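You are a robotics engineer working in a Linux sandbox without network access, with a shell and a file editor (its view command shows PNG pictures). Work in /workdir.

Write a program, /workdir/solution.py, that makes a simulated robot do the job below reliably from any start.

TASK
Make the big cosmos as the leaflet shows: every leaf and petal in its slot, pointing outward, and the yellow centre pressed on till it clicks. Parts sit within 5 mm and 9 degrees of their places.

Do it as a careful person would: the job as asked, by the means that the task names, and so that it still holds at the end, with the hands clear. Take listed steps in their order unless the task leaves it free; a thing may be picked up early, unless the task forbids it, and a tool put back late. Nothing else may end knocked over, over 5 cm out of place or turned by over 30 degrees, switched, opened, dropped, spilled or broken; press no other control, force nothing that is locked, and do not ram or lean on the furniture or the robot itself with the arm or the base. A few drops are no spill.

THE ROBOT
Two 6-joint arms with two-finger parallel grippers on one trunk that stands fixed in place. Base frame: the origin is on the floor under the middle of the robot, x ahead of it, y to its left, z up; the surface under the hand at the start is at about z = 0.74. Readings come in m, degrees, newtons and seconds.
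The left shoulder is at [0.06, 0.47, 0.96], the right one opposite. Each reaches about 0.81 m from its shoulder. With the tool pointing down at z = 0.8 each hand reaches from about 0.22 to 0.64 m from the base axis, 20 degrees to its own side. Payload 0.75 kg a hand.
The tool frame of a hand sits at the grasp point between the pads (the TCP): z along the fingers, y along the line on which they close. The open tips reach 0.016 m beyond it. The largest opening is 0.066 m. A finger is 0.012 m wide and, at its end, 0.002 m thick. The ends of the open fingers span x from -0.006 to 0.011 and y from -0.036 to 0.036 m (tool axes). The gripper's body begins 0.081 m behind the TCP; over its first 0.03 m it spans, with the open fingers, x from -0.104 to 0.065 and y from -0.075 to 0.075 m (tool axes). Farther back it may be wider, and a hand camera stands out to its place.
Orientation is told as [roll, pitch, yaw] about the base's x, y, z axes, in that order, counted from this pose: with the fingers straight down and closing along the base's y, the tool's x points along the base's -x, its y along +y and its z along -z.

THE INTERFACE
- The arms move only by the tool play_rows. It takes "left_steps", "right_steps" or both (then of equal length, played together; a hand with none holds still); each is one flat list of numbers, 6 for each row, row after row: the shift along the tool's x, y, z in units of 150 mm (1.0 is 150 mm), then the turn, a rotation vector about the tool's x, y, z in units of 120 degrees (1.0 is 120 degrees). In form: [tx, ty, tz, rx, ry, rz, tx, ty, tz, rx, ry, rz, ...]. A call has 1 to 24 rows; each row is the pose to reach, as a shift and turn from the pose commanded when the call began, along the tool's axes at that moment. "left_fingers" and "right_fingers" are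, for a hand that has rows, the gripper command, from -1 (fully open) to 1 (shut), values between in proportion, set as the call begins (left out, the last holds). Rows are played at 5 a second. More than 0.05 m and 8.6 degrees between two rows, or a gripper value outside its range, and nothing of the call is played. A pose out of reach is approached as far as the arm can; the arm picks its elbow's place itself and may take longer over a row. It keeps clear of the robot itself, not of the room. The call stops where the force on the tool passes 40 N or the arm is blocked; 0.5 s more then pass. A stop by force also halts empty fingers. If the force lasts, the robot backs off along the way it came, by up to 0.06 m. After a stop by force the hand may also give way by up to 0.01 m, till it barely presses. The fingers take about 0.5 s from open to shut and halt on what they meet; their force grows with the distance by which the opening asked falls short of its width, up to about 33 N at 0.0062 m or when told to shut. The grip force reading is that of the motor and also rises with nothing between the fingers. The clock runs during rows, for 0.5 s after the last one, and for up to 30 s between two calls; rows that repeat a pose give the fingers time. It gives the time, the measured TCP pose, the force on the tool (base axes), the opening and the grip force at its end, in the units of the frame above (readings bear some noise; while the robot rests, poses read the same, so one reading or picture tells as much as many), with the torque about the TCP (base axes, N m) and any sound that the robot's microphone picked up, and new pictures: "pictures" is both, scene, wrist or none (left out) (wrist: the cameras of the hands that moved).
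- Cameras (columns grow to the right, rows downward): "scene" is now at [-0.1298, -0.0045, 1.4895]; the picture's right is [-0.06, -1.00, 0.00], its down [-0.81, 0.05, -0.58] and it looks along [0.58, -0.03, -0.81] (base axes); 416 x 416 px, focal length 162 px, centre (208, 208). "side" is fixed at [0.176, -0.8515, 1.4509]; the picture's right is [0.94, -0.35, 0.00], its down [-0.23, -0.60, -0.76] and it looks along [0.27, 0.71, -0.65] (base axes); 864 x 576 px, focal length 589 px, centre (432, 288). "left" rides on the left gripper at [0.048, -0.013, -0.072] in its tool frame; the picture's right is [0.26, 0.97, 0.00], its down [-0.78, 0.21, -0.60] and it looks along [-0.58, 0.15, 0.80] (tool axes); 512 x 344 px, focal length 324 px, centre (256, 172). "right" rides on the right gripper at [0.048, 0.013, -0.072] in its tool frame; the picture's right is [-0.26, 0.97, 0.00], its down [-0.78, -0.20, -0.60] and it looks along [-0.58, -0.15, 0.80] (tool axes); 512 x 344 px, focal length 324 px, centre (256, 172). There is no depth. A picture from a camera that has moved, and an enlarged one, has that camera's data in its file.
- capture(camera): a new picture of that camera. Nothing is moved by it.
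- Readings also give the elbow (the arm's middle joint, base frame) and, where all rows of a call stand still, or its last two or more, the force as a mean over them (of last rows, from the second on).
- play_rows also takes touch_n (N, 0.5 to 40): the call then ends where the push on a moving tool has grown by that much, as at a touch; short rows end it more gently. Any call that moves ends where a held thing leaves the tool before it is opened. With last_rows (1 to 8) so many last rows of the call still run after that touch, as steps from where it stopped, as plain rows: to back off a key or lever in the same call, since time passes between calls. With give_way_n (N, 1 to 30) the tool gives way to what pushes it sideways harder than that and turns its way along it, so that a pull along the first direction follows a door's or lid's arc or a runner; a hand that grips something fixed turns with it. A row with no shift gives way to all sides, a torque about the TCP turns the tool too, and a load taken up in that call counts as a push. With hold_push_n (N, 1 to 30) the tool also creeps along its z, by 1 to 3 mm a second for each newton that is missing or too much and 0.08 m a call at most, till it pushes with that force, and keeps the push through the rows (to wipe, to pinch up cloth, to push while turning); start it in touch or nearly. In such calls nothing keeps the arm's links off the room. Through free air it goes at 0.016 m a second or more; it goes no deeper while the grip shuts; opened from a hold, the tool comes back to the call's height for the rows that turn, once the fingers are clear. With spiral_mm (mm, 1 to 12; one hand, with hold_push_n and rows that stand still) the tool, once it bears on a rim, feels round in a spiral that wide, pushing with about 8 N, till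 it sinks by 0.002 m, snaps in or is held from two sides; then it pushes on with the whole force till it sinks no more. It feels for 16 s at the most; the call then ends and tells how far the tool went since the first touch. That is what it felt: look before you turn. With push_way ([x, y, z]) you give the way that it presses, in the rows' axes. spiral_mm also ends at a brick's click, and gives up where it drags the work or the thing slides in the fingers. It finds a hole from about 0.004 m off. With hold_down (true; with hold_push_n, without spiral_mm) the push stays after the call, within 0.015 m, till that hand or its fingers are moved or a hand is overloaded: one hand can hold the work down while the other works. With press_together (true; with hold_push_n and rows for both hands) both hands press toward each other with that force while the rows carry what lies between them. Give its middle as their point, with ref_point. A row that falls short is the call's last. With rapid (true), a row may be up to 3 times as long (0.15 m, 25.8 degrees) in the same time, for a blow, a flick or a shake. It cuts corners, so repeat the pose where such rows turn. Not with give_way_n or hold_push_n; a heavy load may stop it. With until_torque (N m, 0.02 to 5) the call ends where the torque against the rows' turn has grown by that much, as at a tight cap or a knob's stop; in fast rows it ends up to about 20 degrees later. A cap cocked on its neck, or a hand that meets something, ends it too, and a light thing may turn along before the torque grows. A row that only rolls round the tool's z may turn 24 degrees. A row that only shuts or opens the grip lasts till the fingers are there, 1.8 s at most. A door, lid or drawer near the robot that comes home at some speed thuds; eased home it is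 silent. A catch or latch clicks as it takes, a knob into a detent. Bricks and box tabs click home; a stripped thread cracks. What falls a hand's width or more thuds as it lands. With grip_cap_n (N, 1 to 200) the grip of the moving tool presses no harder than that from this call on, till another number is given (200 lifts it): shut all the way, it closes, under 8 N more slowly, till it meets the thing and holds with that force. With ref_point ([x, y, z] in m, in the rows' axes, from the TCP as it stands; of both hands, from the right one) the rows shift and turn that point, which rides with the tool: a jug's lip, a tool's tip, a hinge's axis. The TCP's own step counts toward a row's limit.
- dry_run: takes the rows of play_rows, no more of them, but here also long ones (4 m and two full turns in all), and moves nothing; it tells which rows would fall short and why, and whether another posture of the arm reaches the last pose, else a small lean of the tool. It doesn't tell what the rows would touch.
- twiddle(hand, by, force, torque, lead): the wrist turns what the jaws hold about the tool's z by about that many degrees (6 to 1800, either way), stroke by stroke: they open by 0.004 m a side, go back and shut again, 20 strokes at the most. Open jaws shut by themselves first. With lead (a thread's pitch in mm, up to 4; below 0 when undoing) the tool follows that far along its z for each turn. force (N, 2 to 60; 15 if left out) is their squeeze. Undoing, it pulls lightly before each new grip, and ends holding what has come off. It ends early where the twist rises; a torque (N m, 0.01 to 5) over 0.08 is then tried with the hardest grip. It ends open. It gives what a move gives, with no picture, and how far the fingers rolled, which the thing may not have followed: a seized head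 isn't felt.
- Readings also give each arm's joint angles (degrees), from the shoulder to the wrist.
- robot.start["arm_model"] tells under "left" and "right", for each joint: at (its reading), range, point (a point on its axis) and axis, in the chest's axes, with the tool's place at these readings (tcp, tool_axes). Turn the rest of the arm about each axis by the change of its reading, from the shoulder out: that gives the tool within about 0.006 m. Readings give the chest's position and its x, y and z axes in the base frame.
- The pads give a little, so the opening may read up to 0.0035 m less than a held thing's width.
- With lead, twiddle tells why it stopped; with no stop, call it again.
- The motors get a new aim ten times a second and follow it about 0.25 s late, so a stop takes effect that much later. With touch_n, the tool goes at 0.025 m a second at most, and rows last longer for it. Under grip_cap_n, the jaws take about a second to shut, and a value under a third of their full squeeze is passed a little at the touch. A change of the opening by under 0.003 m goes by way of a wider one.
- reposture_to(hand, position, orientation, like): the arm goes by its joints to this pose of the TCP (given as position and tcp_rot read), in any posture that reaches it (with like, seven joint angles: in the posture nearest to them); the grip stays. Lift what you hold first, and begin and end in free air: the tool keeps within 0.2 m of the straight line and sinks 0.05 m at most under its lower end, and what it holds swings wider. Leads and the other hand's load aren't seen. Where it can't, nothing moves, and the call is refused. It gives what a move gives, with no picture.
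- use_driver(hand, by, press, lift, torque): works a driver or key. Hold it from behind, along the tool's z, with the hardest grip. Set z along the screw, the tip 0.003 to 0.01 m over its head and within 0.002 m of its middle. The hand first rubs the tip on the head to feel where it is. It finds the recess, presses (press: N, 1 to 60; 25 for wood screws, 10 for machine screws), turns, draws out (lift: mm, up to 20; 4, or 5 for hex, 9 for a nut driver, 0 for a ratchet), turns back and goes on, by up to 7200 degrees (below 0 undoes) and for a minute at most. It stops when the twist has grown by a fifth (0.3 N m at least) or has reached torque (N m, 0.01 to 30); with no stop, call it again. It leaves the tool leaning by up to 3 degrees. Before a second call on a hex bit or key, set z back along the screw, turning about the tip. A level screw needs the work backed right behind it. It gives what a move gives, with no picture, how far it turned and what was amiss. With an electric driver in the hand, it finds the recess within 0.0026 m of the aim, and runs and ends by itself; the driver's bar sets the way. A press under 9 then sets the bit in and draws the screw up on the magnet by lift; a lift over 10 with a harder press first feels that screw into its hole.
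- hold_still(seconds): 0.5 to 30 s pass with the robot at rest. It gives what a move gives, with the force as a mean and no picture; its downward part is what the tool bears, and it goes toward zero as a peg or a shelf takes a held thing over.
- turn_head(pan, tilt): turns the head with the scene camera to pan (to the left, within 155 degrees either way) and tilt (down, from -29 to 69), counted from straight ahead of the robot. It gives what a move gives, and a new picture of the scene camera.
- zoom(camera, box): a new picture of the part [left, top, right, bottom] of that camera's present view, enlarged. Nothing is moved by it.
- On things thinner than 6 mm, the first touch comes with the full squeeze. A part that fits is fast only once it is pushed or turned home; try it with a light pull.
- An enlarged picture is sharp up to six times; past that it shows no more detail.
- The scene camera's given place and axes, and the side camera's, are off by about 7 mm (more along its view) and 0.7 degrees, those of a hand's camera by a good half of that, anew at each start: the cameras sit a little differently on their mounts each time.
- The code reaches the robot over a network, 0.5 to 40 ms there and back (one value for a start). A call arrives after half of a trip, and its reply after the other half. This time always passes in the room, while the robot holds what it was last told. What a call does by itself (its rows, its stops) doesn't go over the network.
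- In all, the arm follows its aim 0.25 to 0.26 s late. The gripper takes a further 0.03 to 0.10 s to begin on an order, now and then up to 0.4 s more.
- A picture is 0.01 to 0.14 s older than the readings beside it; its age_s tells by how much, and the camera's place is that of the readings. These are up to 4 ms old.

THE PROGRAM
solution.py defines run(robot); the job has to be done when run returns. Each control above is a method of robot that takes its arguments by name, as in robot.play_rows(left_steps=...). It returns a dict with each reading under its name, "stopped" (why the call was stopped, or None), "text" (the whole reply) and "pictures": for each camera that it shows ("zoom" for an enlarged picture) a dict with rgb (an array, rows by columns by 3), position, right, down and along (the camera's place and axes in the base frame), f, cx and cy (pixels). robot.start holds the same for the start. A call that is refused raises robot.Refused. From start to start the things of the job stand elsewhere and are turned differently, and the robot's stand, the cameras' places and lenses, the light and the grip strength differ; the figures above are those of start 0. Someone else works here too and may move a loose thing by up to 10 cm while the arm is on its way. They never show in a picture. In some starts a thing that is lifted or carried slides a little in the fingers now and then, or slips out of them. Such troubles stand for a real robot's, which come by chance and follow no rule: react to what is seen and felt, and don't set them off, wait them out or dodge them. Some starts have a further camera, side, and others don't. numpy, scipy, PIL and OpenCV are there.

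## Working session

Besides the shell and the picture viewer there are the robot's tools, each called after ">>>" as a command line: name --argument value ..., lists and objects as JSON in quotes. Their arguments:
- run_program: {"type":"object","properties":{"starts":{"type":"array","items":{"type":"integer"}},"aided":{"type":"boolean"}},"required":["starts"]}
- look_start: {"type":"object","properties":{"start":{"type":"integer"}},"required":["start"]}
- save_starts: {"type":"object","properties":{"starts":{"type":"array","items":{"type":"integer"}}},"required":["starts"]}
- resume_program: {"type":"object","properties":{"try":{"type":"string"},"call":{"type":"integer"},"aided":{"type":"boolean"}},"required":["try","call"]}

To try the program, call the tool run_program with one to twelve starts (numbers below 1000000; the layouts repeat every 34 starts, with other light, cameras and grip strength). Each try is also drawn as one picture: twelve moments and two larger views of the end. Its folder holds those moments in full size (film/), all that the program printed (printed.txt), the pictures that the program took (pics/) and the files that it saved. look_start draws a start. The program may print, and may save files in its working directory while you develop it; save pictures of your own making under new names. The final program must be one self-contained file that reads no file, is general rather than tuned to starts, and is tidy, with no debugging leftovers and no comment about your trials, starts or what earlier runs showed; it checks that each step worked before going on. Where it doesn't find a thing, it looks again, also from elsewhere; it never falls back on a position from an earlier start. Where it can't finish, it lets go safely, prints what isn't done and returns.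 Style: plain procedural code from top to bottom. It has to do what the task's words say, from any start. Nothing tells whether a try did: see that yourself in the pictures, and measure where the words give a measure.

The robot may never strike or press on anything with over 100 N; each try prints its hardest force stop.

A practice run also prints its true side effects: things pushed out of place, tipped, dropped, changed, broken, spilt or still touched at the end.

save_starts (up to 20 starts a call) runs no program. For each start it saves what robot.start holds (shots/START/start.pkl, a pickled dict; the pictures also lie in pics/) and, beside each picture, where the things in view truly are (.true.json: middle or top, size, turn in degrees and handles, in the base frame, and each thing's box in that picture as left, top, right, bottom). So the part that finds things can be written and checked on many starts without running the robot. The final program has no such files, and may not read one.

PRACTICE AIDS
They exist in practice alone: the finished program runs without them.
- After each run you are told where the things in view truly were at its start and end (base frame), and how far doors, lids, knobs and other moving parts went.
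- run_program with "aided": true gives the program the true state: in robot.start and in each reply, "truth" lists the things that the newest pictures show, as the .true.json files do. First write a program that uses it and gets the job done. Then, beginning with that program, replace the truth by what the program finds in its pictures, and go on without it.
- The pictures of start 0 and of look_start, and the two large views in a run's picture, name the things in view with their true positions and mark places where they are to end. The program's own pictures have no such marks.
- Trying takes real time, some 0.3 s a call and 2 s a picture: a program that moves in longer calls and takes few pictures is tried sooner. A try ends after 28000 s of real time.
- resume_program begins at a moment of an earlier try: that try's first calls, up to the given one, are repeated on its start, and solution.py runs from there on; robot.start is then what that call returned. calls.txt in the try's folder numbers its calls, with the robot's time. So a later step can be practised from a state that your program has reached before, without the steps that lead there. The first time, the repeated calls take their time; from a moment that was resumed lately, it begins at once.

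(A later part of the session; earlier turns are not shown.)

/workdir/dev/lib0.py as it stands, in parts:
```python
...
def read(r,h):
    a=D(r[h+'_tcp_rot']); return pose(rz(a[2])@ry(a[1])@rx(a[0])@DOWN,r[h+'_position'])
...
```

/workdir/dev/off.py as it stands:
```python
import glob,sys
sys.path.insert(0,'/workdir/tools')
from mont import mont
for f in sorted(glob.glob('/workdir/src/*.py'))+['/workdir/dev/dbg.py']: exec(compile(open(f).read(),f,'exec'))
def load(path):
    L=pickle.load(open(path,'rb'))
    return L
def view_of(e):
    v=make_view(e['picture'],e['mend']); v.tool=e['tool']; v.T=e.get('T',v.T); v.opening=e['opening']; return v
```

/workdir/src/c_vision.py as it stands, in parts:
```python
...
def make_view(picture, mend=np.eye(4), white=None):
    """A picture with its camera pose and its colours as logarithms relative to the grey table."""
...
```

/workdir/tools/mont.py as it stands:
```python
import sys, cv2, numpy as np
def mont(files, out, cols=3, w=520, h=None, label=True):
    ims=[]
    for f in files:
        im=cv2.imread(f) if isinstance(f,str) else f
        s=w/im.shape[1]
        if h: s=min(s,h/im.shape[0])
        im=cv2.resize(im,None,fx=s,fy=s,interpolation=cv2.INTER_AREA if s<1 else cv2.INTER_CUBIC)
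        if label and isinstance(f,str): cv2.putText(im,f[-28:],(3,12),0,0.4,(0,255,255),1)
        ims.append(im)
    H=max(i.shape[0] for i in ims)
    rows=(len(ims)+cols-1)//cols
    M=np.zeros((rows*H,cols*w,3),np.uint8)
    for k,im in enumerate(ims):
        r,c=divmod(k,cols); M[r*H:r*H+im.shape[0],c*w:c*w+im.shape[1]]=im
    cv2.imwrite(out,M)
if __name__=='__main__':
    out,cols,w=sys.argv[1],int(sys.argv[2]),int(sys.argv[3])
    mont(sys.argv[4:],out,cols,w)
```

View /workdir/tmp/a.png

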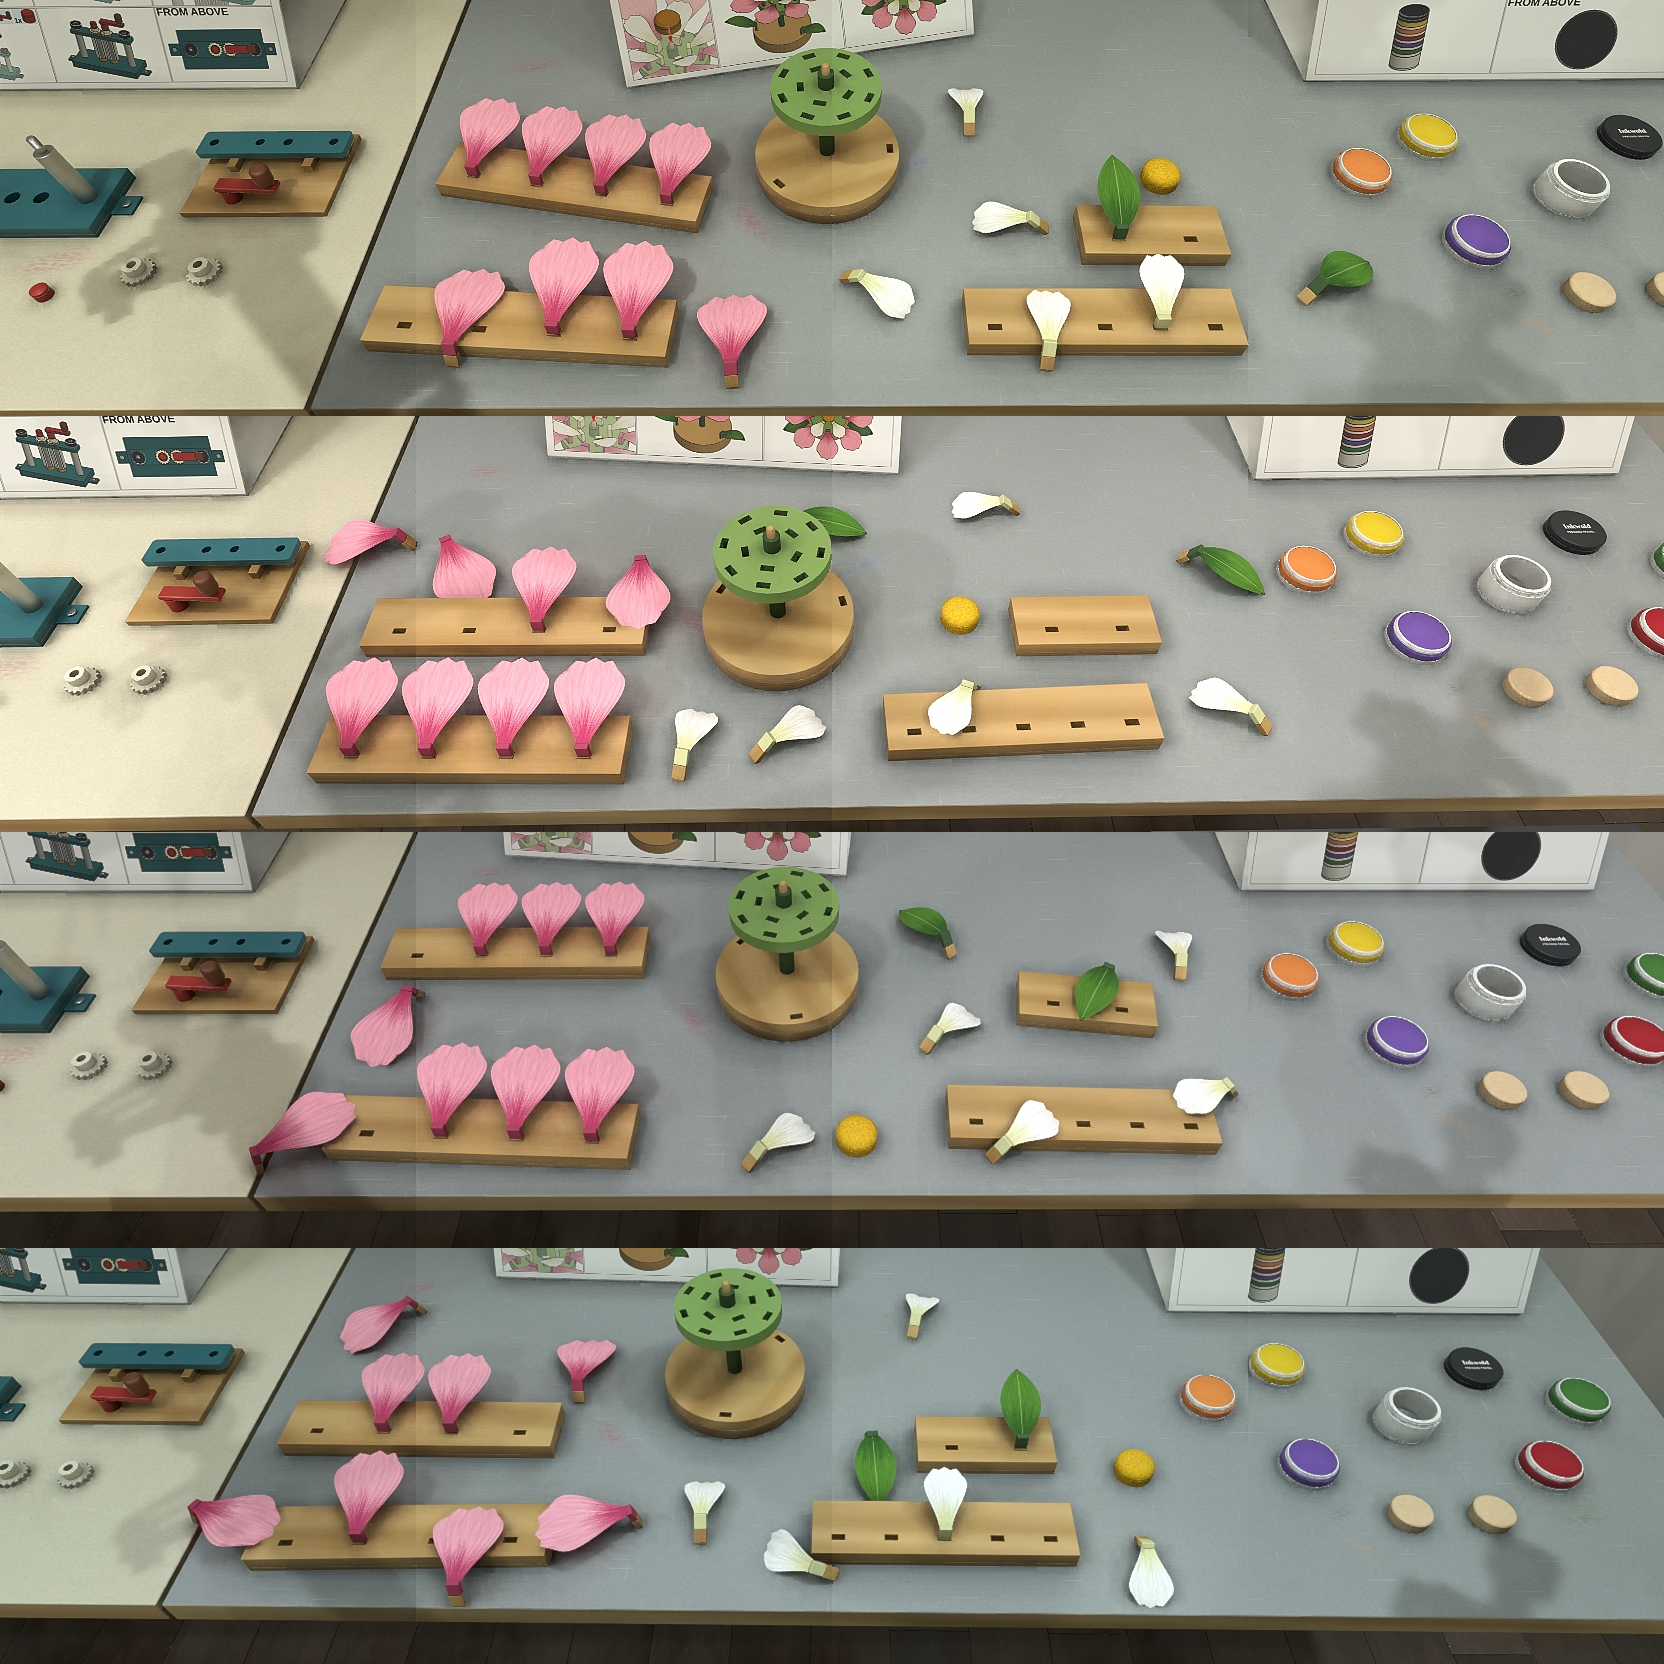

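View /workdir/start0/pics/000_side.png

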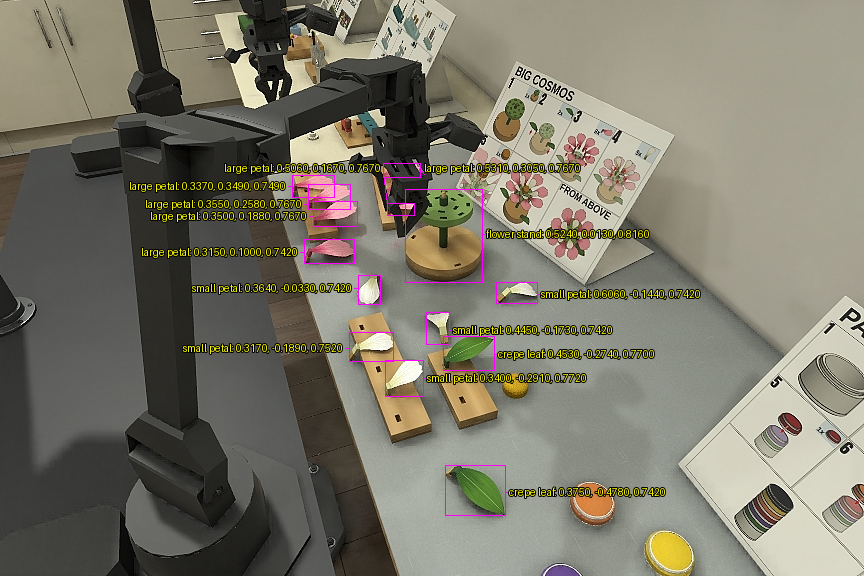

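```bash
cd /workdir; cat > tmp/m.py <<'E'
exec(open('/workdir/dev/off.py').read())
np.set_printoptions(precision=2)
for r in ('010_start10','009_start18','008_start3','008_start14'):
    L=load(f'/workdir/runs/{r}/log.pkl'); out=[]
    for e in L[:40:3]:
        v=view_of(e); w=v.white; out.append(f"{e['tag']}:{w[0]-w[1]:.2f},{w[2]-w[1]:.2f},{w.mean():.2f}")
    print(r,' '.join(out))
    s=int(r.split('start')[1]); st=pickle.load(open(f'/workdir/shots/{s}/start.pkl','rb'))
    for n in ('left','right'):
        w=make_view(st['pictures'][n]).white; print('   start',n,f"{w[0]-w[1]:.2f},{w[2]-w[1]:.2f},{w.mean():.2f}")
E
python tmp/m.py; sed -n 1,200p dev/e8.py | head -70
```

```text
010_start10 hover:-0.00,-0.07,5.24 held:-0.01,-0.06,5.05 above:-0.01,-0.05,5.08 after:-0.01,-0.05,5.10 at:-0.01,-0.05,4.92 above:0.01,-0.05,5.05 after:0.06,-0.11,4.93 ring:0.05,-0.13,4.98 ringz:0.00,-0.05,5.15 ring:-0.01,-0.05,5.17 ringz:-0.01,-0.05,5.42 at:-0.01,-0.04,5.06 above:-0.01,-0.05,5.18 ten:-0.00,-0.05,5.26
   start left -0.02,-0.04,5.02
   start right 0.01,-0.06,5.14
009_start18 hover:-0.01,-0.03,5.14 shut:-0.02,-0.04,4.90 ten:-0.02,-0.04,5.23 pushed:-0.03,-0.04,5.27 near:-0.02,-0.03,5.14 held:-0.01,-0.03,5.17 three:-0.02,-0.03,5.11 after:0.01,-0.05,5.29 at:-0.02,-0.04,4.90 above:-0.02,-0.03,5.13 in:-0.02,-0.04,5.14
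   start left -0.01,-0.04,5.19
   start right 0.00,-0.04,5.19
008_start3 scene:0.09,-0.18,5.00 tile:0.04,-0.14,4.85 part:0.04,-0.13,4.69 part:-0.03,-0.09,4.79
   start left 0.03,-0.13,4.73
   start right -0.03,-0.09,4.84
008_start14 scene:0.05,-0.10,5.01 tile:0.01,-0.06,5.00 part:0.03,-0.04,4.87 part:0.03,-0.04,4.84 part:0.01,-0.05,5.05
   start left 0.03,-0.04,4.90
   start right 0.01,-0.06,5.06


def orbit(a, kind, P, S):
    mid = carry(P, np.array([[RIMS[kind][-1, 0] * .45, 0, .028]]))[0]
    views = []
    for el, azs in ((88, (0,)), (62, range(0, 360, 60)), (36, range(30, 390, 60))):
        for az in azs:
            d = (turn("z", heading(P) + az * DEG) @ turn("y", -el * DEG))[:3, 0]
            best = None
            ray = np.array([-.36, -.1 * a.side * -1, .93]); ray /= norm(ray)
            for dist in (.2, .23, .26):
                R0 = Rotation.align_vectors([-d], [ray])[0]
                Rs = (Rotation.from_rotvec(np.outer(np.arange(0, 360, 15) * DEG, d)) * R0).as_matrix()
                T = np.tile(np.eye(4), (len(Rs), 1, 1)); T[:, :3, :3] = Rs
                T[:, :3, 3] = mid + d * dist - Rs @ a.mount[:3, 3]
                C = carry(T, HAND_CORNERS)
                ok = reachable(a, T) & (norm(wrist_of(a, T)) < .59) & (C[..., 2].min(1) > .825) & (norm(C[..., :2] - S[:2, 3]).min(1) > .13) & (C[..., 0].max(1) < .66)
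                if ok.any(): best = T[ok][T[ok][:, 2, 2].argmin()]; break
            if best is not None: views.append(best)
    views.sort(key=lambda T: joints_for(a, T)[5])
    print(kind, len(views), P[:3, 3] / MM)
    for k, T in enumerate(views):
        travel(a, T, height=.94 if k == 0 else .84, opening=.066)
        v = look(a); keep("wide", v, kind=kind, P=P)
        f = find_parts(v, kind, carry(P, blade_points(kind, (0,))).mean(0), .04, 1)
        Q = f[0][0] if f else P
        LOG[-1]["P"] = Q
        keep("zoom", look(a, carry(Q, np.array([[RIMS[kind][-1, 0] * .45, 0, .028]]))[0], RIMS[kind][-1, 0] * .45 + .016), kind=kind, P=Q, truth=P)
        LOG.pop(-2)


def run(robot):
    try:
        arms = [make_arm(robot, n) for n in ("left", "right")]
        for a in arms: park(a)
        truth = truth_now(robot); S = true_pose(truth[0])
        parts = [(KIND[t["name"]], true_pose(t)) for t in truth[1:]]
        if abs(truth[0]["centre"][1] + .0) > .09 and truth[0]["centre"][1] < 0 and norm(S[:2, 3] - arms[1].shoulder[:2]) < .56:
            a = arms[1]
            d = S[:2, 3] - a.shoulder[:2]; yaw = np.arctan2(d[1], d[0])
            G = shift(*S[:3, 3]) @ turn("z", yaw + np.pi) @ shift(0, 0, .005) @ turn("y", 10 * DEG) @ turn("z", np.pi) @ DOWN @ shift(*-PAD)
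            travel(a, back(G, .07), opening=.05); glide(a, back(G, .05), learn=1)
            v = look(a); U, s = track_stand(v, S); U = level(a, v, U); keep("stand", v, S=U); print("stand", s, show(gap(S, U)))
            G = nudged(G, U[:3, 3] - S[:3, 3])
            for b in (.025, .008, 0, 0): print(show(glide(a, back(G, b), learn=GAIN)))
            print("f0", robot.hold_still(seconds=.5)["right_force"])
            play(a, [a.aim] * 4, opening=0); print("shut", opening_of(a)); keep("grip", look(a))
            for h in (.01, .02): print("lift", show(glide(a, up(G, h), .005)), robot.hold_still(seconds=.5)["right_force"]); keep("lift", look(a))
            piv = shift(*U[:3, 3]); G2 = shift(-.09, -.02) @ piv @ turn("z", 70 * DEG) @ inv(piv) @ G
            print("move", show(glide(a, up(G2, .02), .01)), a.reply["stopped"]); keep("moved", look(a))
            print("down", show(glide(a, up(G2, -.003), .004)), robot.hold_still(seconds=.5)["right_force"]); keep("down", look(a))
            play(a, [a.aim] * 3, opening=.04); glide(a, back(G2, .06)); keep("left", look(a)); park(a)
            for x in (.42, .6):
                for y in (-.45, 0, .45):
                    p = robot.start["pictures"]["scene"]
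                    keep("tile", make_view(enlarge(robot, "scene", make_view(p), p["rgb"].shape, np.array([x, y, .76]), .25)))
            return
        for kind in RIMS:
            a = arms[kind != "large"]
            def merit(P):
                others = [norm((Q @ HEAD)[:2, 3] - (P @ HEAD)[:2, 3]) for k, Q in parts if Q is not P]
                return min(min(others), .15) - abs(norm(P[:2, 3] - a.shoulder[:2]) - .36) + min(norm(P[:2, 3] - S[:2, 3]), .35) + .1 * (P[2, 2] < .95)
            P = max([P for k, P in parts if k == kind], key=merit)
            orbit(a, kind, P, S); park(a)
    finally: save()
```

```bash
cd /workdir; cat > tmp/m.py <<'E'
exec(open('/workdir/dev/off.py').read())
np.set_printoptions(precision=2)
ims=[]
for s in (0,1,2,5,6,7,9,11,13,15,16,18):
    e=load(f'/workdir/runs/013_start{s}/log.pkl')[0]; p=e['picture']
    t=[p['rgb'][:,416*k:416*k+416].astype('f4') for k in range(4)]
    g=[np.median(a[:,-2:].mean(1)/(b[:,:2].mean(1)+1e-3),axis=0) for a,b in zip(t,t[1:])]
    G=np.cumprod([np.ones(3)]+g,axis=0); G/=G[2]
    rgb=np.hstack([a*x for a,x in zip(t,G)])
    w=make_view({**p,'rgb':rgb[:,600:1400]}).white
    v=make_view({**p,'rgb':rgb},white=w)
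    cr=(slice(150,300),slice(0,100))
    print(s,G.mean(1),np.ptp(G,axis=1).max().round(2),'white',w-w.mean(),w.mean().round(2),'cream',np.array([np.median(a[cr]) for a in (v.red,v.blue,v.light)]))
    if s in (9,11,13,15,16,18): ims.append(np.clip(rgb[...,::-1],0,255).astype('u1'))
mont(ims,'/workdir/tmp/a.png',1,1200)
E
python tmp/m.py
```

```text
0 [1.08 1.04 1.   0.99] 0.0 white [-0.    0.03 -0.03] 5.05 cream [ 0.06 -0.08 -0.21]
1 [1.14 1.07 1.   1.  ] 0.03 white [ 0.01  0.02 -0.02] 5.16 cream [ 0.04 -0.08  0.31]
2 [1.2  1.09 1.   1.01] 0.01 white [-0.02  0.01  0.01] 5.06 cream [ 0.05 -0.11  0.3 ]
5 [1.15 1.06 1.   1.01] 0.01 white [-0.05  0.03  0.02] 5.06 cream [ 0.04 -0.11  0.28]
6 [1.04 1.03 1.   1.  ] 0.0 white [ 0.01  0.02 -0.03] 5.11 cream [ 0.05 -0.11  0.28]
7 [1.14 1.07 1.   1.  ] 0.01 white [ 0.01  0.03 -0.04] 4.82 cream [ 0.05 -0.1   0.26]
9 [1.07 1.04 1.   1.  ] 0.01 white [ 0.    0.02 -0.03] 4.91 cream [ 0.05 -0.09  0.09]
11 [1.01 1.01 1.   1.  ] 0.01 white [ 0.03  0.01 -0.03] 4.94 cream [ 0.05 -0.1   0.23]
13 [1.04 1.01 1.   1.  ] 0.01 white [ 0.01  0.01 -0.01] 5.14 cream [ 0.06 -0.11  0.12]
15 [1.15 1.08 1.   0.98] 0.01 white [-0.03  0.02  0.01] 5.15 cream [ 0.04 -0.09  0.38]
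16 [1.15 1.07 1.   1.  ] 0.0 white [-0.02  0.01  0.  ] 5.04 cream [ 0.05 -0.11  0.25]
18 [1.14 1.06 1.   1.  ] 0.01 white [-0.04  0.02  0.02] 5.25 cream [ 0.05 -0.1   0.28]
```

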